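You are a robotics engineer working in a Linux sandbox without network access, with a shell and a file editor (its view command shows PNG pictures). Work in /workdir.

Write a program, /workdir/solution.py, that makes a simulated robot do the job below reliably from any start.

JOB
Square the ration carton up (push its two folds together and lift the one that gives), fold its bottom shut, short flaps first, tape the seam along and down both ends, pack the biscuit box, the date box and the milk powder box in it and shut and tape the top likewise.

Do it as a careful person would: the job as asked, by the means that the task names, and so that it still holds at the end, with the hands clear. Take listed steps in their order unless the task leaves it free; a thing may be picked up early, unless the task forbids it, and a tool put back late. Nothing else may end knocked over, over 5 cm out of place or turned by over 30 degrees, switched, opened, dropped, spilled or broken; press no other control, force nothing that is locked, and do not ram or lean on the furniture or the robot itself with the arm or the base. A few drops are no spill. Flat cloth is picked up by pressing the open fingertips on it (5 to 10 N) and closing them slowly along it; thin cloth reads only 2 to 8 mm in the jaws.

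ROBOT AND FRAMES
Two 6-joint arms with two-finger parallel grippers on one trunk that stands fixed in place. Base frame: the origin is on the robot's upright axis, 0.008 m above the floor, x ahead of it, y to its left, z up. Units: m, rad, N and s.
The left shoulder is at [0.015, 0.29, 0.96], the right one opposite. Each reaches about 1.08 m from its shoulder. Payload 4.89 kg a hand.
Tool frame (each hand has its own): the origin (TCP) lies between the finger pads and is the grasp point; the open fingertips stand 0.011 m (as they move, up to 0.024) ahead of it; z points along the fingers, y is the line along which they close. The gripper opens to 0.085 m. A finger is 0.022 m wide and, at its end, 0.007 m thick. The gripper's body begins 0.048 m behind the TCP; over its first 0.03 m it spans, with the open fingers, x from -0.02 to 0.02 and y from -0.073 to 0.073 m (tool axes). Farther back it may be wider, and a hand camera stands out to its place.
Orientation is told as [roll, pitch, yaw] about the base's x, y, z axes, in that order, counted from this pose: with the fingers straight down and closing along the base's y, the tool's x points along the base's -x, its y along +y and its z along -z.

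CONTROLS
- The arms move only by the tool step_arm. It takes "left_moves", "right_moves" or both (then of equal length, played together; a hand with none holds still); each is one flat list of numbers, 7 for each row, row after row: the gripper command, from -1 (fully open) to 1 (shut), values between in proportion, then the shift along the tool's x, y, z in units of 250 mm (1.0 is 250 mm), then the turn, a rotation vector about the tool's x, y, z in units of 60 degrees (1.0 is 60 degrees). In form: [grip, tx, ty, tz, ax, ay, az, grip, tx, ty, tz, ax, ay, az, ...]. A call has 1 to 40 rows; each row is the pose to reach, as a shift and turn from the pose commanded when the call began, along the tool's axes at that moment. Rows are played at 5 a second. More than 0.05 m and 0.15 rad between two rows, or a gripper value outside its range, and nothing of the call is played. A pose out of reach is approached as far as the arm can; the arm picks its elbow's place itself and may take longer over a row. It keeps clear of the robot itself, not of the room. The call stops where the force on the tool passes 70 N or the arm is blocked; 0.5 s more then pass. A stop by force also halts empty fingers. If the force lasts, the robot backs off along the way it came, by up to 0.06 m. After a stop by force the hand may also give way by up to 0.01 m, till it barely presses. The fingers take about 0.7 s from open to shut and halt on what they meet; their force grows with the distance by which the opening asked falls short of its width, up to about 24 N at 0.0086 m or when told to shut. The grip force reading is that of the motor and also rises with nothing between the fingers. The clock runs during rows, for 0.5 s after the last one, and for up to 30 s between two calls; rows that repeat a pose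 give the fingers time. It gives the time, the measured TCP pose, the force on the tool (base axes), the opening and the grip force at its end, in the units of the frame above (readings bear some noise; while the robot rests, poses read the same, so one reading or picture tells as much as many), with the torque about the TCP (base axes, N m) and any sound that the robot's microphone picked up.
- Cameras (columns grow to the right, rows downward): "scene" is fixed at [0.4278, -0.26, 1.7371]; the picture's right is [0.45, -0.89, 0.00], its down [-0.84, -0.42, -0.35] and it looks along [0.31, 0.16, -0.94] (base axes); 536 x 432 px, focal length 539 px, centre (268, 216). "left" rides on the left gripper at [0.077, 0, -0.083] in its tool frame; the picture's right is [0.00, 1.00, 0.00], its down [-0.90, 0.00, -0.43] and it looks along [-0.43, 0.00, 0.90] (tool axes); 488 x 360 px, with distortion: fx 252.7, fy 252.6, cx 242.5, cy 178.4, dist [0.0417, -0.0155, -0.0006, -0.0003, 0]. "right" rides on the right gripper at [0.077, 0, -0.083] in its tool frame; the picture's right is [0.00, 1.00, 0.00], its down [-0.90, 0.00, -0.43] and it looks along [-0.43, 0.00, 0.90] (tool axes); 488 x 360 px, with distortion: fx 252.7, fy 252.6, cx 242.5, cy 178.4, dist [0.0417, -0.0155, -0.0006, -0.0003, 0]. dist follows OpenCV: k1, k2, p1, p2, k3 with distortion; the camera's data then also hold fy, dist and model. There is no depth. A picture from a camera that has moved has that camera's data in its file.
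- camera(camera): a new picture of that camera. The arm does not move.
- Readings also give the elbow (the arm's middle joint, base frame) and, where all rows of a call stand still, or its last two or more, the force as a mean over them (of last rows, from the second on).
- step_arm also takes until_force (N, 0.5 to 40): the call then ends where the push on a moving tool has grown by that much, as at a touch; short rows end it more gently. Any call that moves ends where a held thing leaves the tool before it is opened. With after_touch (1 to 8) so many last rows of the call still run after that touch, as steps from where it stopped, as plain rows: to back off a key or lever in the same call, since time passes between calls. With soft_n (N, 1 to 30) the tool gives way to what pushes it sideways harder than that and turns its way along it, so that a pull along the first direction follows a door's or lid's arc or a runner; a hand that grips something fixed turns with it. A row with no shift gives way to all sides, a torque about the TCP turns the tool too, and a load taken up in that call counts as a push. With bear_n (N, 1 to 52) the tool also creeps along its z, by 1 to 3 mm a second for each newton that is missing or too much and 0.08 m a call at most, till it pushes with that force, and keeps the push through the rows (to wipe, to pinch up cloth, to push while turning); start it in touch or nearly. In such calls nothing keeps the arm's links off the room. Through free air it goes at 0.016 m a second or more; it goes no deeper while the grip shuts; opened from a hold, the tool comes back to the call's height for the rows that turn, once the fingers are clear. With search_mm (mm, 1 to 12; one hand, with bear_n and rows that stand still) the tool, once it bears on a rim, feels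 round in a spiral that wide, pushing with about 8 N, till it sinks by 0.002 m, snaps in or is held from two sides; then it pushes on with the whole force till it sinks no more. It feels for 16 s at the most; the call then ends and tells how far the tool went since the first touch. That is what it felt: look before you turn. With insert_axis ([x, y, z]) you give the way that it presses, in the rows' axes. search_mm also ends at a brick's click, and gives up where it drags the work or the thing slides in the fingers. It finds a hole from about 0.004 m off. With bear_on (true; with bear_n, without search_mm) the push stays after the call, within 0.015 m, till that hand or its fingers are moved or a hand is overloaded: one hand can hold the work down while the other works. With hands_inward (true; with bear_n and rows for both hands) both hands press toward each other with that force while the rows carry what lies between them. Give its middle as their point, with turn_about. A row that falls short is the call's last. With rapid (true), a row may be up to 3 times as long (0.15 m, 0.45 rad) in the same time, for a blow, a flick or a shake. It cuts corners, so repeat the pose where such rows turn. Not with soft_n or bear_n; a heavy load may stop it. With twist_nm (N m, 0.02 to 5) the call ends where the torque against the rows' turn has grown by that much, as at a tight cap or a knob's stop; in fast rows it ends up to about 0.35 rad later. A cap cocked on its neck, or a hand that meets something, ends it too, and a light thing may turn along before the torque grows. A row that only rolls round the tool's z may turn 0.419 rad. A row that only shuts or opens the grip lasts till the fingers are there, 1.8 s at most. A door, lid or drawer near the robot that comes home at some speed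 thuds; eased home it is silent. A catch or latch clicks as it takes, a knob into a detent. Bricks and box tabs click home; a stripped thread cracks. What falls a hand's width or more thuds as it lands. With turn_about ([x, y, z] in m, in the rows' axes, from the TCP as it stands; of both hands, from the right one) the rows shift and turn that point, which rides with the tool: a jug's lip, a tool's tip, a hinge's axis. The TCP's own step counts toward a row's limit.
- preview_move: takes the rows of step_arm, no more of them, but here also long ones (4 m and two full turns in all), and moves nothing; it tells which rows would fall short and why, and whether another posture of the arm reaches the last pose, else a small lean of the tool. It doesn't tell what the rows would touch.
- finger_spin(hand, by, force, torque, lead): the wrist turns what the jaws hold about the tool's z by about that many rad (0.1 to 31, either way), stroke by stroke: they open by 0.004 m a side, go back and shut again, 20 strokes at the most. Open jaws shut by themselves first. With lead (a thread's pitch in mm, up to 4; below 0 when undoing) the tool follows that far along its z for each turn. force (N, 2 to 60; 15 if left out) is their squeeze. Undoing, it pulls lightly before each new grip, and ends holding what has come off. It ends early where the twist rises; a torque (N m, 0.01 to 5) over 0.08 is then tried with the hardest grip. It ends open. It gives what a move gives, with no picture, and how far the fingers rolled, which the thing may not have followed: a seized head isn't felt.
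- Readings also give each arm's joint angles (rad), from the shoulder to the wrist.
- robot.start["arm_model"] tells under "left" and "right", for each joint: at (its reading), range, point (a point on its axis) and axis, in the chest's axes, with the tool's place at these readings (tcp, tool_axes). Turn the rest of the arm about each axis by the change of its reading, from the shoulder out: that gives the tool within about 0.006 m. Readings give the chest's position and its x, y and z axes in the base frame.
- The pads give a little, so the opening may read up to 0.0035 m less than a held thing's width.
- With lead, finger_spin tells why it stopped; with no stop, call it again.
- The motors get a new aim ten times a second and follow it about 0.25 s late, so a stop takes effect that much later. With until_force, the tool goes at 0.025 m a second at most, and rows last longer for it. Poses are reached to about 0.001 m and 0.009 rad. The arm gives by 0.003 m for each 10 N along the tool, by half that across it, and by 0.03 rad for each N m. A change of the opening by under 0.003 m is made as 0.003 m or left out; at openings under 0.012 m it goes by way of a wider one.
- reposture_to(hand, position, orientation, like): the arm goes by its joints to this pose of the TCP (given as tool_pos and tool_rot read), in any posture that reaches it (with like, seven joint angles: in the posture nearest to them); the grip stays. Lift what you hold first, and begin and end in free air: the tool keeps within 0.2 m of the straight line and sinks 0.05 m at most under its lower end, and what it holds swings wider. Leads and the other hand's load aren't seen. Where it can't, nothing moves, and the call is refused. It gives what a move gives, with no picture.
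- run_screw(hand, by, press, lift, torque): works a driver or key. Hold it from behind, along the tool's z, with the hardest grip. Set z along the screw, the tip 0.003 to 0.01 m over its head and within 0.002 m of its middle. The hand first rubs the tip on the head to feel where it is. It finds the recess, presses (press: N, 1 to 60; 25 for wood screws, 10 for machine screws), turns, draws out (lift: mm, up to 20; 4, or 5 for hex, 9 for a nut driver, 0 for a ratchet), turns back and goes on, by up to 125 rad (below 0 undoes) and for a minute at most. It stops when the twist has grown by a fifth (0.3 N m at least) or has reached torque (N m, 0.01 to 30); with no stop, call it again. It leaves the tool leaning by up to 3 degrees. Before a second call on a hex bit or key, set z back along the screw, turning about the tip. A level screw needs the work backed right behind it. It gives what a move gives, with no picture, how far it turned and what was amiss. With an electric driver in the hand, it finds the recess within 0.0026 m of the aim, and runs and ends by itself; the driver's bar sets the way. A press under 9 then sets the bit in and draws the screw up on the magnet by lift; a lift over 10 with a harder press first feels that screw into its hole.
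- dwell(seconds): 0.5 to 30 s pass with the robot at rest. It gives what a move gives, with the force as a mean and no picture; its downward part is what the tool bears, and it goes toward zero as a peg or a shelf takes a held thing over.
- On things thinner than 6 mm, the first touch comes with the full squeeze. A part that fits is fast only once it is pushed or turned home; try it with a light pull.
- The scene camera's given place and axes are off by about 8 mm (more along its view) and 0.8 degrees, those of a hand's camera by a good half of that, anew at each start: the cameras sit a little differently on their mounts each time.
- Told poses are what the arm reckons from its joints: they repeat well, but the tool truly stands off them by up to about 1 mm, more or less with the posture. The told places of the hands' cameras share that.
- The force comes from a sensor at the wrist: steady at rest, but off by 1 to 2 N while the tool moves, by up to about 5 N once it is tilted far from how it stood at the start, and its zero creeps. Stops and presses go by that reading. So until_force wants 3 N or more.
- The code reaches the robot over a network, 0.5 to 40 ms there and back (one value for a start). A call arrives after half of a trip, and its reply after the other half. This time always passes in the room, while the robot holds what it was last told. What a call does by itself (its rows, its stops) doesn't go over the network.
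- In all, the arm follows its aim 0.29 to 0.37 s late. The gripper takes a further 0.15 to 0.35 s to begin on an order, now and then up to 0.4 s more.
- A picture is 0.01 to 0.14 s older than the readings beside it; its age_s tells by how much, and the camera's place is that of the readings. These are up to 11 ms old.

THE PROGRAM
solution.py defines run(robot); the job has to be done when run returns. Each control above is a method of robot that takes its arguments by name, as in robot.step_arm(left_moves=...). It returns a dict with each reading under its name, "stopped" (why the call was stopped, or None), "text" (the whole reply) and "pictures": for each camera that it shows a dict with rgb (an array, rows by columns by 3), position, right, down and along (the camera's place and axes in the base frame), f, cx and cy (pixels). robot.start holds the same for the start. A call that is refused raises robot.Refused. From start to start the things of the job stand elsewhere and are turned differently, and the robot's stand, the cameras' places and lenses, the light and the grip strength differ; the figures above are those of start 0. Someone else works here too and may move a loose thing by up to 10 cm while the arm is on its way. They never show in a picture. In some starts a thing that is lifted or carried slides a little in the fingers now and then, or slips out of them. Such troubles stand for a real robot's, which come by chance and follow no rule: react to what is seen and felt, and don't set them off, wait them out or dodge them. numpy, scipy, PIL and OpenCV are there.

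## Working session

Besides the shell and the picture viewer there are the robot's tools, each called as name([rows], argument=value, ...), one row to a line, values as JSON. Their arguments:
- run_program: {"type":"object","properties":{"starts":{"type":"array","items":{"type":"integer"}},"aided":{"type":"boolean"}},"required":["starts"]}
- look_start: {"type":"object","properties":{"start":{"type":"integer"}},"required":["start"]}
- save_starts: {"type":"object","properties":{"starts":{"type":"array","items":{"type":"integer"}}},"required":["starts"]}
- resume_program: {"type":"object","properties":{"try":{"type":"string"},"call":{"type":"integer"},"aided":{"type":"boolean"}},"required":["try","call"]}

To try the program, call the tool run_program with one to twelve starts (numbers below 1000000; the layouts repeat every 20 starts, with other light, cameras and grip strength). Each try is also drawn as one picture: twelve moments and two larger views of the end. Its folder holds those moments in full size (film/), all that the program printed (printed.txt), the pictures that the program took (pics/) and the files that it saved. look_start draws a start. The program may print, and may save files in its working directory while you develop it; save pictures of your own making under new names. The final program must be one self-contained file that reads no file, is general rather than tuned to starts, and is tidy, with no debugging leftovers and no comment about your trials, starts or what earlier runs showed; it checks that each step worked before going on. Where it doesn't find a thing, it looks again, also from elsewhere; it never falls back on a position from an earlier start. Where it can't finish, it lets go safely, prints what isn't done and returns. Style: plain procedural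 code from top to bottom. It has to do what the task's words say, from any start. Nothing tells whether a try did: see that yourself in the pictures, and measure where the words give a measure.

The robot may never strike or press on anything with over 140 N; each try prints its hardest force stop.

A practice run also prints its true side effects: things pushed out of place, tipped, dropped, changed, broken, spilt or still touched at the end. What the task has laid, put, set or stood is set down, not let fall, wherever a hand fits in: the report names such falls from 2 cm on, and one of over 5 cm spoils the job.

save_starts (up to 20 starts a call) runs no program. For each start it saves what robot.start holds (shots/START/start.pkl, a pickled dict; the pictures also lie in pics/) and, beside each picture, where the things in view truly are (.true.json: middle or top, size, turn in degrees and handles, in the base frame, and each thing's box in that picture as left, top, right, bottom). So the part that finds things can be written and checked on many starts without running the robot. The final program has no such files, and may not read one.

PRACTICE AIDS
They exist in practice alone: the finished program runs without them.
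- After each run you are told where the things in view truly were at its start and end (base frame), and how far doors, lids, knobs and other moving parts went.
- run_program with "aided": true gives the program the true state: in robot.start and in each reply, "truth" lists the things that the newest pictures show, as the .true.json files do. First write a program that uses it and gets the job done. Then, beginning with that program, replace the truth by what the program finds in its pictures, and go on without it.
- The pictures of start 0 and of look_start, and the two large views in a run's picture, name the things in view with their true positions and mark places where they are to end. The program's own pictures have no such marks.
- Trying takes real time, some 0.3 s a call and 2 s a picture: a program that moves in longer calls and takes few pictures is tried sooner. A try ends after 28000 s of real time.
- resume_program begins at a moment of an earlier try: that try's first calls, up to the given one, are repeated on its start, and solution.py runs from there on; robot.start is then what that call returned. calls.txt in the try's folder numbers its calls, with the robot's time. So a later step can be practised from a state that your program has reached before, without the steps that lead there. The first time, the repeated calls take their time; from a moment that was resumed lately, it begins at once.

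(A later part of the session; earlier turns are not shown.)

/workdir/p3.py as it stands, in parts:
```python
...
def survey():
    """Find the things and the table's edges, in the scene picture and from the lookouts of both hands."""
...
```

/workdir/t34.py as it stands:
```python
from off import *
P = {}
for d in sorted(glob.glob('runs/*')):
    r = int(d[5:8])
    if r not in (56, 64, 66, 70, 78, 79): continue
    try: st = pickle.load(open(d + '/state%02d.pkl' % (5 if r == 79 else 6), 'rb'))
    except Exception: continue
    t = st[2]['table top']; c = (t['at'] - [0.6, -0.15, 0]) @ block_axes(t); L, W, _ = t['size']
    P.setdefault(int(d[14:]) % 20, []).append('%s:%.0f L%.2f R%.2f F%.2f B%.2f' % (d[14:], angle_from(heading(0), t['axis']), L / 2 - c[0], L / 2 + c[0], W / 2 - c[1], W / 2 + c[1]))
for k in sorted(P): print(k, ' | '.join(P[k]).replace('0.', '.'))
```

```bash
cd /workdir && python3 t37.py && cat dev.py && cat mk.sh && ls runs | tail -40
```

```text
[('left', 'home', 0.085), ('left', 'side', 0.085), ('left', 'far', 0.025), ('left', 'near', 0.085), ('right', 'home', 0.085), ('right', 'side', 0.085), ('right', 'far', 0.066), ('right', 'near', 0.076)]
carton [ 0.402 -0.243] 2.39 [0.7, None, 0.53, 0.8, 0.53, None] cpu 2.4
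leaflet [ 0.743 -0.182] 2.07 [None, None, 0.58, 0.65, 0.57, 0.43] cpu 6.3
tape gun [ 0.424 -0.654] 2.32 [0.83, None, 0.83, None, 0.83, None] cpu 5.2
biscuit box [0.424 0.183] 1.53 [None, 0.39, None, 0.76, None, 0.46] cpu 2.7
date box [0.458 0.039] 2.12 [0.37, 0.75, None, 0.8, None, 0.72] cpu 2.1
milk powder box [0.605 0.191] 0.82 [None, None, None, None, None, 0.82] cpu 2.5
[0.833 0.96  0.715 0.276]
leaflet -79.5 table -89.89999999999999


# ======================= development wrapper
import pickle, base64, traceback, time, json, builtins
np.set_printoptions(precision=3, suppress=True, linewidth=200)
LOG = open('log.txt', 'w'); D = {'n': 0, 'T': {}}
def log(*a):
    builtins.print('%4d' % D['n'], *a, file=LOG); LOG.flush()
class Proxy:
    def __init__(self, r): self.r = r; self.start = r.start; self.Refused = r.Refused
    def __getattr__(self, k):
        def f(**a):
            D['n'] += 1; r = getattr(self.r, k)(**a)
            if k == 'camera':
                D['new'] = {t['name'].replace('ration carton ', ''): t for t in r.get('truth', [])}; D['T'].update(D['new'])
                pickle.dump((r['pictures'][a['camera']], a['camera'], D['new'], {k: v for k, v in S.items() if k not in ('robot', 'reply')}, {k: v for k, v in S['reply'].items() if k != 'pictures'}, dict(THINGS)), open('cam%04d.pkl' % D['n'], 'wb')) if KEEP else None
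            elif r.get('stopped') and 'as much as' not in r['stopped']: log('STOP', r['stopped'][:110])
            elif 'out of reach' in r['text']: log('REACH', [l for l in r['text'].split('\n') if 'reach' in l])
            if 'heard' in r['text']: log('  ', [l for l in r['text'].split('\n') if 'heard' in l], r['right_wrist_force']) if VERBOSE or 'rip' not in r['text'].split('heard')[1][:6] else None
            return r
        return f
def flaps():
    return ' '.join('%s=%.0f' % (''.join(w[0] for w in n.split()), t['now']) for n, t in sorted(D.get('new', {}).items()) if 'now' in t and abs(t['now']) >= 1.5)
def true_of(name, size):
    T = D.get('new', {})
    if name != 'carton':
        t = T.get('red tape gun' if name == 'tape gun' else name)
        return t and (np.array(t['centre']), t['yaw'])
    t = T.get('ration carton')
    if t and size == FLAT: return np.array(t['centre']) + 0.087 * heading(t['yaw']), t['yaw']
    if t and size == TUBE: return np.array(t['centre']), t['yaw']
    if 'left wall' in T and 'right wall' in T and size != ON_END:
        a, b = np.array(T['left wall']['centre']), np.array(T['right wall']['centre'])
        return (a + b) / 2, angle_from(heading(0), level(b - a))
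_see = see
def see(pic, name, guess, reach):
    f = _see(pic, name, guess, reach); t = f and true_of(name, f['size']); e = ''
    if t: e = 'ERR %s mm %.1f deg' % (np.round(1000 * (f['at'] - t[0]) @ block_axes(f))[:2], (angle_from(heading(t[1]), f['axis']) + 90) % 180 - 90)
    log('see', name, f and '%s heel%s %.0f h%.3f fit %.2f'.replace('heel', 'heel' if 'heel' in f else '') % (f['at'][:2], f.get('heel', ''), angle_from(heading(0), f['axis']), f['size'][2], f['fit']), e, flaps() if name == 'carton' else 'tilt %s' % D.get('new', {}).get('red tape gun' if name == 'tape gun' else name, {}).get('tilt'))
    return f
_see_walls = see_walls
def see_walls(*a):
    f, w = _see_walls(*a); t = true_of('carton', TUBE)
    log('walls', f['at'][:2], '%.1f wall %.1f' % (angle_from(heading(0), f['axis']), w), t and 'ERR %s mm %.1f deg' % (np.round(1000 * (f['at'] - t[0]) @ block_axes(f))[:2], angle_from(heading(t[1]), f['axis'])), flaps()); return f, w
_see_hold = see_hold
def see_hold(*a):
    h = _see_hold(*a); t = D.get('new', {}).get('red tape gun'); e = ''
    if t:
        v = (np.array(t['centre']) - measured('right')[0]) @ measured('right')[1]; m = GUN_MIDDLE * [1, 1, 0] - GUN_GRIP[0]
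        e = 'TRUE %.1f %.4f' % (np.degrees(np.arctan2(v[2], abs(v[0])) + np.arctan2(m[2], m[0])), m[0] - np.hypot(v[0], v[2])), v, t.get('tilt'), t.get('yaw')
    log('hold', h and (h[0], float(h[1])), *e); return h
_pick_gun = pick_gun
def pick_gun(g, grasp):
    log('pick gun', grasp, 'heel', g['heel']); _pick_gun(g, grasp)
_press = press
def press(ways, force, *a):
    p = {h: S[h][0] for h in ways}; n = D['n']; _press(ways, force, *a)
    if VERBOSE: log('press', '+'.join(ways), '%.1f/%d' % (push(ways), force), 'went %.1f' % np.mean([1000 * (S[h][0] - p[h]) @ ways[h] for h in ways]), 'calls', D['n'] - n, *[measured(h)[0] for h in ways])
_grip = grip
def grip(o):
    _grip(o)
    if VERBOSE: log('grip', o, [(S['reply'][h + '_grip_width'], S['reply'][h + '_gripper_force']) for h in o])
_find_site = find_site
def find_site(*a):
    f = _find_site(*a); log('site', f['at'][:2], '%.0f' % angle_from(heading(0), f['axis']), 'off %.3f margin %.3f' % (offset(f, a[0]), min(site_gaps(f, a[1])))); return f
def print(*a):
    import sys, builtins
    e = sys.exc_info()[1]
    log('PRINT', *a, [(f.name, f.lineno) for f in traceback.extract_tb(e.__traceback__)][1:] if e else '', [S['reply'][h + '_wrist_force'] for h in SIDE] if e else ''); builtins.print(*a)
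    if e: S['robot'].camera(camera='scene')
def ends():
    go_home('left'); c = THINGS['carton']; S['opening']['right'] = 0.085
    for sg in (-1, 1):
        for d, tilt, yaw, h in itertools.product((0.27, 0.22, 0.19), (0, 15, -15), (0, 30, -30, 60, -60, 90), (0.16, 0.24)):
            y = turn(UP, yaw) @ leftward(-sg * c['axis'])
            p = placed(c['at'] + sg * d * c['axis'] + (c['size'][2] + h) * UP, frame(lean(leftward(y), tilt), y), CAMERA_ON_TOOL)
            if room('right', p, *surroundings('right')) > 0.03:
                go('right', p); pic = picture('right')
                P = c['at'] + sg * 0.124 * c['axis'] + (c['size'][2] + np.arange(0.02, -0.09, -0.001))[:, None, None] * UP + np.arange(-0.06, 0.06, 0.001)[None, :, None] * leftward(c['axis'])
                D.setdefault('ends', []).append(sample(pic, pic['rgb'], P)); break
        if sg < 0:
            go('right', viewpoint('right', c)); pic = picture('right')
            D.setdefault('ends', []).append(sample(pic, pic['rgb'], plane(c['at'] + c['size'][2] * UP, c['axis'], 0.14, 0.001)[85:195]))
    cv2.imwrite('tape.png', np.hstack([255 * (e / np.percentile(e, 80) * 0.7).clip(0, 1) for e in D['ends']])[..., ::-1].astype(np.uint8))
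_attempt = attempt
def attempt(hands, step, *a):
    if step is park_box: return _attempt(hands, step, *a)
    if 'i' not in D:
        S['robot'] = Proxy(S['robot']); D['i'] = -1; D['first'] = 0
        if RESUME:
            D['first'], D['n'], s, t = pickle.loads(base64.b64decode(RESUME)); S.update(s, heard=S['heard']); S.setdefault('hold', gun_hold(48)); S.setdefault('hold error', np.zeros(2)); THINGS.update(t); THINGS['tape gun'].setdefault('heel', 0); S.setdefault('gun place', THINGS['tape gun']); S['gun grasp'] = ((0,) + tuple(S.get('gun grasp', (48, 0))))[-3:]
    i = D['i'] = D['i'] + 1
    if i < D['first'] or i > LAST + 1: return
    pickle.dump((i, D['n'], {k: v for k, v in S.items() if k not in ('robot', 'reply')}, dict(THINGS)), open('state%02d.pkl' % i, 'wb'))
    if i > LAST: return
    log('=== step', i, step.__name__, 't=%.0f' % S['reply']['time_s'])
    _attempt(hands, step, *a)
    if i == 2: log('table %.4f' % S['table'], [t['foot_top_z'][0] for n, t in D['T'].items() if n == 'date box'], {h: np.round(m * 1000, 1) for h, m in S['mount'].items()})
    if step is put_gun_back: ends()
_lay_tape = lay_tape
def lay_tape(*a):
    n = D['n']; _lay_tape(*a); log('taped', a[2:], a[1], S['gun grasp'], 'hold %.0f %.3f' % (np.degrees(np.arcsin(S['hold'][1][0, 2])), S['hold'][0][0] - GUN_GRIP[0][0]), 'calls', D['n'] - n)
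_run = run
def run(robot):
    _run(robot)
    if not BACK: return
    for h in SIDE: go(h, (np.array([0.42, -0.6 * SIDE[h], 1.15]), frame(lean(heading(180), 100), heading(90))))
    cv2.imwrite('back.png', np.hstack([picture(h)['rgb'][..., ::-1] for h in ('right', 'left')]))
BACK = False
_sic = see_in_carton
def see_in_carton(pic, name, c):
    f = _sic(pic, name, c); log('inside', name, f and ((f['at'] - c['at']) @ block_axes(c), round(angle_from(leftward(c['axis']), f['axis'])), round(float(f['fit']), 2))); return f
_plan_drag = plan_drag
def plan_drag(*a):
    t = time.time(); p = _plan_drag(*a); log('DRAG', a[:2], p and (p[0][0], p[0][1][:, 2], p[1]), 'cpu %.0f' % (time.time() - t)); return p
#!/bin/bash
# mk.sh LAST VERBOSE [run.start step [camcall]]   ; EXTRA=file appends a dev file
cd /workdir; cat p1.py p2.py p3.py dev.py $EXTRA > solution.py
R=None
if [ -n "$3" ]; then d=$(printf "runs/%03d_start%s" ${3%.*} ${3#*.}); f=$d/state$(printf %02d $4).pkl
if [ -n "$5" ]; then f=/tmp/st.pkl; python3 -c "import pickle;c=pickle.load(open('$d/cam%04d.pkl'%$5,'rb'));pickle.dump(($4,$5,c[3],c[5]),open('$f','wb'))"; fi
R="'$(base64 -w0 $f)'"; python3 -c "import pickle;print('$d resume at call',pickle.load(open('$f','rb'))[1])"; fi
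echo "LAST, VERBOSE, KEEP, RESUME = $1, $2, True, $R" >> solution.py
python3 -m py_compile solution.py
076_start65
077_start65
078_start60
078_start62
078_start63
078_start66
078_start67
078_start70
078_start71
078_start72
078_start74
078_start76
079_start61
079_start67
079_start68
079_start79
079_start80
079_start81
079_start82
079_start83
079_start84
079_start85
080_start44
080_start46
080_start55
080_start61
080_start82
080_start84
081_start86
081_start87
081_start88
081_start89
081_start90
081_start91
081_start92
081_start93
081_start94
081_start95
081_start96
081_start97
```

View /workdir/v/a.png

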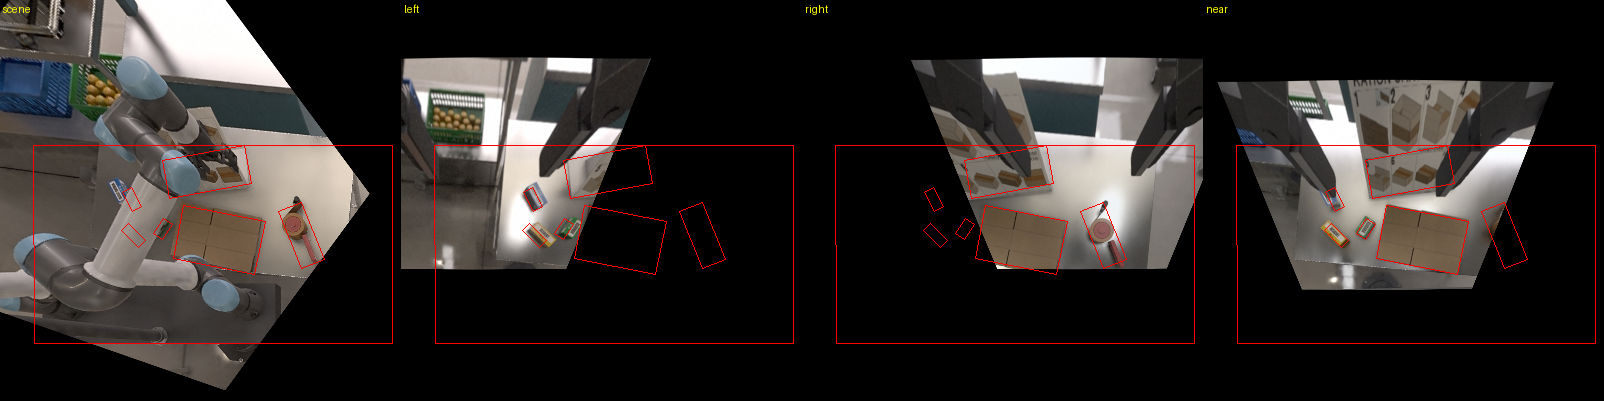

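```bash
cd /workdir && sed -n 400,779p p3.py
```

```text
def hover_over_flat(flat):
    """Both hands over the flat carton's two halves, leaning only where they would not reach otherwise."""
    for hand in ('right', 'left'):
        poses = [flat_pose(hand, flat, 0.14, 0.137 + 0.022 * np.sin(np.radians(tilt)), tilt) for tilt in (0, 15, 30)]
        S['opening'][hand] = 0.085
        go(hand, max(poses, key=lambda pose: min(room(hand, pose), 0.02)))
    confirm('right', 'carton')
    S['opening'].update(left=0.05, right=0.05)


def choose_sites():
    """Choose where to square the carton and where to shut it, and note the zones that must stay free for that."""
    S['gun place'], S['hold'], S['hold error'] = look_at('right', 'tape gun'), gun_hold(BEST_SLANT), np.zeros(2)
    S['squaring site'] = find_site(look_at('right', 'carton'), squaring_poses)
    S['site'] = find_site(block(BETWEEN_THE_HANDS, heading(160), BOTTOM_OPEN), closing_poses)
    S['zones'] = [grown(S['squaring site'], 0.05, 0.01), *low_parts(S['squaring site'], squaring_poses),
                  grown(S['site'], 0.04, 0.04), *low_parts(S['site'], closing_poses)]


def make_room():
    """Set boxes aside and slide the flat carton to where both hands can square it."""
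    goal = S['squaring site']
    for tolerance in (0.008, 0.012, 0.016, 0.02, 0.03):
        go_home('left')
        flat = look_at('right', 'carton')
        clear_zones(between(flat, goal, 0.3), between(flat, goal, 0.6))
        if offset(flat, goal) < tolerance:
            return flat
        hover_over_flat(flat)
        nudge({hand: -0.12 * UP for hand in SIDE}, 0.02)
        tare(*SIDE)
        for hand in SIDE:
            press({hand: -UP}, 10)
        carry(goal['at'] - flat['at'], angle_from(flat['axis'], goal['axis']))
        nudge({hand: 0.05 * UP for hand in SIDE}, 0.01)
        THINGS['carton'] = goal
    raise RuntimeError('the flat carton does not slide to its place')


def push_folds_together():
    """Squeeze the flat carton between its two folds and lift the right one, till the walls stand."""
    flat = make_room()
    inward = {hand: -SIDE[hand] * flat['axis'] for hand in SIDE}
    hover_over_flat(flat)
    move({hand: flat_pose(hand, flat, FLAT[0] / 2 + 0.012, 0.025) for hand in SIDE}, 0.025)
    approach({hand: flat_pose(hand, flat, FLAT[0] / 2 + 0.012, 0.0015) for hand in SIDE})
    tare(*SIDE)
    nudge({hand: 0.01 * inward[hand] for hand in SIDE}, 0.002)
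    press(inward, 32)
    squeeze = (S['left'][0] - fold_pose('left', flat, 0)[0]) @ flat['axis']
    angles = [*np.linspace(2.5, 10, 20), *np.linspace(11, 30, 15), *np.linspace(32, 85, 25)]
    play({hand: [fold_pose(hand, flat, a, np.interp(a, [6, 30], [squeeze, 0])) for a in angles] for hand in SIDE})
    play({hand: [fold_pose(hand, flat, a) for a in np.linspace(85, 10, 25)] for hand in SIDE})
    nudge({hand: 0.02 * UP - 0.03 * inward[hand] for hand in SIDE}, 0.01)
    nudge({hand: 0.13 * UP for hand in SIDE})
    S['tube'] = block(flat['at'] - HALF_WIDTH * flat['axis'], flat['axis'], TUBE)
    THINGS['carton'] = dict(flat, size=(*FLAT[:2], 0.12))


def look_at_walls():
    """Find the opened carton from over its left and its right side. Gives the angle of its walls."""
    go_home('left')
    S['opening']['right'] = 0.085
    pics = []
    for aside in (-0.12, 0.24):
        go('right', viewpoint('right', dict(S['tube'], at=S['tube']['at'] + aside * S['tube']['axis'])))
        pics.append(picture('right'))
    S['tube'], wall = see_walls(pics, S['tube'])
    shear, height, _ = 2 * HALF_WIDTH * heading(wall)
    size = (TUBE[0] + abs(shear), TUBE[1], height + 0.02) if wall > 12 else FLAT
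    THINGS['carton'] = block(S['tube']['at'] + shear / 2 * S['tube']['axis'], S['tube']['axis'], size)
    return wall


def bend_creases(wall, bend):
    """Pin the carton down by its lower flap, push the wall that leans out this far past square, and hold it there."""
    at, axis = S['tube']['at'], S['tube']['axis']
    flat = block(at + HALF_WIDTH * axis, axis, FLAT)

    def on_wall(angle, gap):
        return shifted(fold_pose('right', flat, angle, -gap), -np.interp(angle, [50, 90], [0.02, 0]) * UP)

    clear_zones()
    S['opening'].update(left=0.04, right=0.05)
    go('left', pin_pose(flat, 0.165, 0.06))
    approach({'left': pin_pose(flat, 0.12, 0.012)})
    tare('left')
    press({'left': -UP}, 14)
    go('right', shifted(on_wall(wall, 0.035), 0.08 * UP))
    approach({'right': on_wall(wall, 0.025)})
    move({'right': on_wall(wall, -0.014)}, 0.0015, 3)
    gap = (S['right'][0] - on_wall(wall, 0)[0]) @ axis
    play({'right': [on_wall(angle, np.interp(angle, [55, 100], [gap, 0])) for angle in np.linspace(wall, 90 + bend, 40)]})
    S['reply'] = S['robot'].dwell(seconds=20)
    play({'right': [on_wall(angle, 0) for angle in np.linspace(90 + bend, 60, 20)]})
    nudge({'right': 0.1 * UP})
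    THINGS['carton'] = block(at, axis, (FLAT[0], *TUBE[1:]))
    go_home('right')
    move({'left': pin_pose(flat, 0.12, 0.015)}, 0.004)
    move({'left': pin_pose(flat, 0.165, 0.06)}, 0.02)


def square_up():
    """Open the carton and bend its creases past square, further each time, till the walls stay upright."""
    bend = 38
    for rounds in range(8):
        if THINGS['carton']['size'] == FLAT:
            push_folds_together()
        wall = look_at_walls()
        if wall > 87 - 0.7 * rounds:
            THINGS['carton'] = S['tube']
            return
        if THINGS['carton']['size'] != FLAT:
            bend = min(bend + 90 - wall, 44) if wall > 60 else bend
            bend_creases(wall, bend)
    raise RuntimeError("the carton's walls do not stay upright")


def tip_over(middle, across, half, landing):
    """Squeeze two walls about this middle, lift the carton, tip it a quarter turn away and set it down."""
    inward = {hand: -SIDE[hand] * across for hand in SIDE}
    for hand in ('right', 'left'):
        S['opening'][hand] = 0.06
        go(hand, roll_pose(hand, middle, across, half + 0.05, 40))
    approach({hand: roll_pose(hand, middle, across, half + 0.008, 40) for hand in SIDE})
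    tare(*SIDE)
    press(inward, 10)
    carry((S['table'] + 0.205 - middle[2]) * UP)
    require(push(inward) > 3, 'the carton slipped from between the hands')
    carry(np.zeros(3), -90, across, (-0.011, 0, 0.019))
    require(push(inward) > 3, 'the carton slipped from between the hands')
    carry((landing + 0.012 - 0.205) * UP)
    nudge({hand: -0.022 * UP for hand in SIDE}, 0.0015, 3.5)
    nudge({hand: -0.05 * inward[hand] for hand in SIDE}, 0.005)


def tip_carton(before, after):
    """Tip the carton from one way of standing to the next, and see that it stands so."""
    clear_zones()
    for _ in range(3):
        go_home('left')
        carton = look_at('right', 'carton', before, after)
        at, axis = carton['at'], carton['axis']
        if carton['size'] == after:
            return
        if after == BOTTOM_OPEN:
            tip_over(at + 0.089 * UP, axis, HALF_LENGTH, 0.136)
        elif after == ON_END:
            tip_over(at + 0.135 * UP, leftward(axis), HALF_WIDTH, 0.124)
            at = at + 0.041 * axis
        else:
            at = at - 0.041 * axis
            tip_over(at + 0.124 * UP, leftward(axis), HALF_WIDTH, 0.054)
        THINGS['carton'] = block(at, axis, after)
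    raise RuntimeError('the carton does not tip over')


def bring_to_site():
    """Carry the open carton by its short flaps to the site, unless it stands there."""
    for _ in range(4):
        go_home('left')
        carton, site = look_at('right', 'carton'), S['site']
        carton['axis'] = np.copysign(1, carton['axis'] @ heading(125)) * carton['axis']
        if offset(carton, site) < 0.02:
            return carton
        for hand in ('right', 'left'):
            S['opening'][hand] = 0.07
            go(hand, carry_pose(hand, carton, 0.07))
        approach({hand: carry_pose(hand, carton, 0) for hand in SIDE})
        for opening in (0.012, 0.0):
            grip({hand: opening for hand in SIDE})
        across = site['at'] - carton['at'], angle_from(carton['axis'], site['axis'])
        for shift, degrees in ((0.07 * UP, 0), across, (-0.05 * UP, 0)):
            require(all(holding(hand) for hand in SIDE), 'the fingers have no hold on the short flaps')
            carry(shift, degrees)
        THINGS['carton'] = dict(site, size=carton['size'])
        nudge({hand: -0.022 * UP for hand in SIDE}, 0.002, 4)
        grip({hand: 0.04 for hand in SIDE})
        nudge({hand: 0.07 * UP for hand in SIDE}, 0.02)
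    raise RuntimeError('the carton does not come to stand at its site')


def shut_flaps():
    """Fold the short flaps, then the long ones. The left hand stays, holding them down across the seam."""
    carton = bring_to_site()

    def come_to(hand, flap, opening):
        S['opening'][hand] = opening
        go(hand, shifted(flap_pose(carton, flap, 0, 0.02), 0.07 * UP))
        approach({hand: flap_pose(carton, flap, 0, 0.02)})
        move({hand: flap_pose(carton, flap, 0)}, 0.008)

    def fold(hand, flap, start, end):
        play({hand: [flap_pose(carton, flap, angle) for angle in np.linspace(start, end, (end - start) // 4 + 1)]})

    come_to('right', 'far', 0.085)
    come_to('left', 'near', 0.0)
    angles = np.linspace(0, 94, 30)
    play({'right': [flap_pose(carton, 'far', angle) for angle in angles],
          'left': [flap_pose(carton, 'near', np.interp(angle, [0, 30, 65], [0, 35, 95])) for angle in angles]})
    nudge({'left': 0.11 * UP + 0.05 * carton['axis']})

    S['opening']['left'] = 0.045
    move({'left': flap_pose(carton, 'corner', 0, 0.06)})
    move({'left': flap_pose(carton, 'corner', 0)}, 0.015)
    for opening in (0.012, 0.0):
        grip({'left': opening})
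    require(holding('left'), 'the fingers missed the long flap')
    fold('left', 'corner', 0, 62)
    left = -leftward(carton['axis'])
    nudge({'right': 0.02 * UP + 0.005 * left}, 0.005)
    nudge({'right': 0.06 * UP + 0.01 * left})
    S['opening']['right'] = 0.0
    move({'right': flap_pose(carton, 'right', 62, 0.04)})
    tare('right')
    move({'right': flap_pose(carton, 'right', 62, -0.001)}, 0.006)
    grip({'left': 0.015})
    move({'left': flap_pose(carton, 'corner', 62, 0.06)}, 0.015)
    fold('right', 'right', 62, 90)
    press({'right': -UP}, 10)

    beyond = shifted(flap_pose(carton, 'left', 0, 0.02), 0.04 * UP)
    move({'left': flap_pose(carton, 'corner', 30, 0.07)})
    move({'left': shifted(beyond, 0.08 * carton['axis'] - 0.08 * left)})
    S['opening']['left'] = 0.05
    move({'left': beyond})
    tare('left')
    move({'left': flap_pose(carton, 'left', 0, 0.018)}, 0.02)
    fold('left', 'left', 0, 90)
    nudge({'left': -0.006 * UP}, 0.003)
    nudge({'right': 0.1 * UP - 0.05 * left}, 0.02)
    press({'left': -UP}, 24)
    THINGS['carton'] = dict(carton, size=BOTTOM_SHUT if carton['size'] == BOTTOM_OPEN else TOP_SHUT)
    require(abs(measured('left')[0][2] - flap_pose(carton, 'left', 90)[0][2]) < 0.006, 'the flaps do not lie flat')


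def roll_gun(start, end, way, tilt, force, aside):
    """Press the gun's roller on the carton, roll it from one place to the other and lift it off."""
    check_hold()
    carton = THINGS['carton']
    first, last = (shifted(tape_pose(carton, *place, tilt), aside * leftward(carton['axis'])) for place in (start, end))
    count = 1 + int(np.linalg.norm(end - start) / 0.011)
    move({'right': shifted(first, -0.02 * way)}, 0.008)
    tare('right')
    press({'right': way}, force, 0.04)
    for _ in range(count):
        nudge({'right': (last[0] - first[0]) / count}, 0.004)
        press({'right': way}, force)
    move({'right': shifted(last, -0.02 * way)}, 0.004)


def lay_tape(way, tilt, *strokes):
    """Tape one face. Each 2 cm is heard leaving the roll; if any is missing, roll again: harder, further, to either side."""
    span = np.subtract(strokes[-1][1], strokes[0][0])
    for force, further, aside in ((6.5, 0, 0), (8, 0.003, 0), (7, 0.003, 0.01), (7, 0.005, -0.01)):
        for start, end in strokes:
            roll_gun(start - further * unit(span), end + further * unit(span), way, tilt, force, aside)
        if S['heard'].pop('rip', 0) > round(np.linalg.norm(span) / 0.02):
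            return
    raise RuntimeError('the tape does not take')


def tape_seam():
    """One strip: up the far end, along the seam and down the near end, where it is torn off on the gun's blade."""
    carton = THINGS['carton']
    near, left = carton['axis'], -leftward(carton['axis'])
    wall = HALF_LENGTH + HALF_BOARD
    fetch_gun()
    for tilt in np.linspace(-40, GUN_UPRIGHT, 6):
        poses = [tape_pose(carton, -wall - 0.025, height, tilt) for height in (0.05, -0.053)]
        if all(room('right', pose, 'tape gun', obstacles('carton')) > 0.012 for pose in poses):
            break
    go('right', poses[0])
    press({'left': -UP}, 24)
    S['heard'].clear()
    lay_tape(near, tilt, [(-wall, -0.047), (-wall, -0.005)])
    move({'right': tape_pose(carton, -wall - 0.018, 0.02, tilt)}, 0.004)
    move({'right': tape_pose(carton, -wall - 0.014, 0.02, GUN_UPRIGHT)})
    lay_tape(-UP, GUN_UPRIGHT, [(-0.112, 0), (-0.01, 0)])

    nudge({'left': 0.03 * UP + 0.01 * near}, 0.005)
    nudge({'left': 0.1 * left + 0.03 * UP})
    go('left', steady_pose(carton, 0.04))
    move({'left': steady_pose(carton, 0.004)}, 0.01)
    tare('left')
    press({'left': -UP}, 24)
    lay_tape(-UP, GUN_UPRIGHT, [(0.01, 0), (0.112, 0)])
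    move({'right': tape_pose(carton, wall + 0.02, 0.016, GUN_UPRIGHT)}, 0.004)
    move({'right': tape_pose(carton, wall + 0.02, 0.016, GUN_LEANING)})
    lay_tape(-near, GUN_LEANING, [(wall, -0.011), (wall, -0.015)], [(wall, -0.03), (wall, -0.047)])
    move({'right': tape_pose(carton, wall + 0.035, 0.06, GUN_LEANING - 35)}, 0.008)
    require('snap' in S['heard'], 'the tape did not tear off')
    nudge({'left': 0.06 * UP + 0.02 * left}, 0.008)


def spread_boxes(carton):
    """Feel for the gap between the two boxes in the carton and open the fingers in it, to make room for the third."""
    gaps = [berth(carton, BOXES['date box'], along) for along in (-0.001, -0.007, 0.005)]
    S['opening']['left'] = 0.0
    go('left', box_pose(gaps[0], 0, 0.2))
    for gap in gaps:
        approach({'left': box_pose(gap, 0, 0.05)})
        if not touch_down('left', 0.036):
            for opening in (0.03, 0.06, 0.08):
                S['opening']['left'] = opening
                nudge({'left': -0.002 * UP}, 0.0005)
            grip({'left': 0.06})
            break
        nudge({'left': 0.015 * UP}, 0.005)
    nudge({'left': 0.2 * UP}, 0.02)


def pack(name, along):
    """Lay a box across the carton's floor, this far from the middle, and see that it lies in there."""
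    for _ in range(4):
        go_home('right')
        carton, box = look_at('left', 'carton'), THINGS[name]
        if in_carton(box) or name in S['fallen']:
            box = THINGS[name] = see_in_carton(picture('left'), name, carton) or block(box['at'], box['axis'], box['size'])
        if in_carton(box) and box['at'][2] < rim(carton)[2] and not (any(box_grasps(box)) and retake(name)):
            return
        if along == 0 and not in_carton(box):
            spread_boxes(carton)
        hand = pick_box(name)
        if hand == 'left' and S['tilt'] == 0:
            set_box_down(hand, berth(carton, BOXES[name], along), 0, 0.22)
        else:
            set_box_aside(hand, [])
    raise RuntimeError('the %s does not come to lie in the carton' % name)


# ---------------------------------------------------------------- the job

def do_job(undone):
    """The job in its order. Each part is struck off the list once it is done."""
    attempt(SIDE, feel_table)
    attempt(SIDE, calibrate, 'left')
    attempt(SIDE, calibrate, 'right')
    attempt(SIDE, survey)
    attempt(SIDE, choose_sites)
    attempt(SIDE, square_up)
    undone.remove('squaring the carton up')

    attempt(SIDE, tip_carton, TUBE, BOTTOM_OPEN)
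    attempt(SIDE, clear_zones)
    attempt(SIDE, shut_flaps)
    attempt(['right'], tape_seam)
    undone.remove('shutting and taping the bottom')

    attempt(SIDE, put_gun_back, 0.15)
    attempt(SIDE, tip_carton, BOTTOM_SHUT, ON_END)
    attempt(SIDE, tip_carton, ON_END, TOP_OPEN)
    attempt(SIDE, bring_to_site)
    for name, along in zip(BOXES, (-0.04, 0.04, 0)):
        attempt(SIDE, pack, name, along)
        undone.remove('packing the ' + name)

    attempt(SIDE, shut_flaps)
    attempt(['right'], tape_seam)
    undone.remove('shutting and taping the top')
    attempt(SIDE, put_gun_back, 0.04)


def run(robot):
    THINGS.clear()
    S.clear()
    S.update(robot=robot, reply=robot.start, table=USUAL_TABLE_HEIGHT, heard=collections.Counter(), doubted=np.zeros(3))
    S.update(cast={}, zero={}, fallen={}, mount=dict.fromkeys(['scene', *SIDE], np.zeros(3)))
    S.update(opening=dict.fromkeys(SIDE, 0.085), load=dict.fromkeys(SIDE), left=measured('left'), right=measured('right'))
    undone = ['squaring the carton up', 'shutting and taping the bottom', *('packing the ' + name for name in BOXES),
              'shutting and taping the top', 'putting the tape gun back']
    try:
        do_job(undone)
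        print('The carton is packed and taped.', *('The %s slipped and lies as it fell.' % name for name in S['fallen']))
    except (RuntimeError, robot.Refused) as trouble:
        print('Stopped, since %s. Not done: %s.' % (trouble, ', '.join(undone)))
    finally:
        with contextlib.suppress(RuntimeError, robot.Refused):
            clear_hands(*SIDE)
```

```bash
cd /workdir && cat > x_survey.py <<'EOF'
def feel_table():
    survey()
EOF
EXTRA=x_survey.py ./mk.sh 0 1 && python3 t34.py | cut -c1-200
```

```text
0 20:-49 L.45 R.79 F.14 B.55 | 40:-49 L.44 R.80 F.13 B.55 | 60:-49 L.45 R.89 F.13 B.55 | 80:-48 L.44 R.82 F.14 B.55
1 21:-102 L.38 R.87 F.28 B.35 | 41:-101 L.38 R.89 F.28 B.36 | 61:-101 L.38 R.88 F.32 B.37 | 81:-102 L.37 R.87 F.28 B.35
2 42:-55 L.55 R.70 F.10 B.55 | 62:-56 L.55 R.71 F.10 B.55 | 82:-57 L.56 R.68 F.10 B.57
3 43:-79 L.53 R.97 F.30 B.37 | 63:-78 L.53 R.72 F.30 B.36 | 83:-78 L.53 R.97 F.30 B.36
4 44:-87 L.62 R.68 F.39 B.30 | 64:-90 L.57 R.68 F.37 B.30 | 84:-90 L.57 R.69 F.64 B.30
5 25:-86 L.60 R.66 F.34 B.32 | 45:-83 L.59 R.66 F.34 B.33 | 65:-85 L.59 R.66 F.34 B.33 | 85:-85 L.60 R.66 F.34 B.33
6 46:-60 L.55 R.72 F.14 B.56 | 66:-105 L.61 R.64 F.11 B.56
7 27:-104 L.56 R.70 F.29 B.35 | 47:-103 L.55 R.70 F.28 B.35 | 67:-104 L.56 R.69 F.28 B.35
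8 28:-85 L.54 R1.04 F.23 B.35 | 48:-85 L.53 R.72 F.22 B.36 | 68:-85 L.53 R1.04 F.22 B.34
9 49:-81 L.54 R.71 F.17 B.49 | 69:-80 L.54 R.97 F.16 B.49
10 50:-79 L.53 R.74 F.19 B.45 | 70:-79 L.52 R.73 F.19 B.46
11 51:-122 L.60 R.65 F.11 B.55 | 71:-121 L.60 R.66 F.11 B.56
12 52:-78 L.51 R.97 F.31 B.36 | 72:-78 L.51 R.96 F.31 B.36
13 53:-94 L.50 R.75 F.33 B.26 | 73:-95 L.50 R.75 F.34 B.26
14 54:-86 L.51 R.74 F.31 B.36 | 74:-85 L.51 R.74 F.30 B.36
15 55:-79 L.58 R.68 F.27 B.32 | 75:-79 L.58 R.67 F.27 B.34
16 56:-83 L.54 R.71 F.36 B.32 | 76:-85 L.54 R.71 F.37 B.32
17 37:-96 L.48 R.78 F.34 B.33 | 57:-95 L.48 R.78 F.33 B.34 | 77:-96 L.48 R.78 F.34 B.34
18 38:-91 L.65 R.60 F.31 B.38 | 58:-90 L.65 R.60 F.31 B.36 | 78:-88 L.65 R.60 F.31 B.37 | 98:-89 L.65 R.60 F.31 B.38
19 39:-97 L.48 R.78 F.30 B.38 | 59:-97 L.47 R.79 F.30 B.37 | 79:-98 L.48 R.78 F.30 B.37
```

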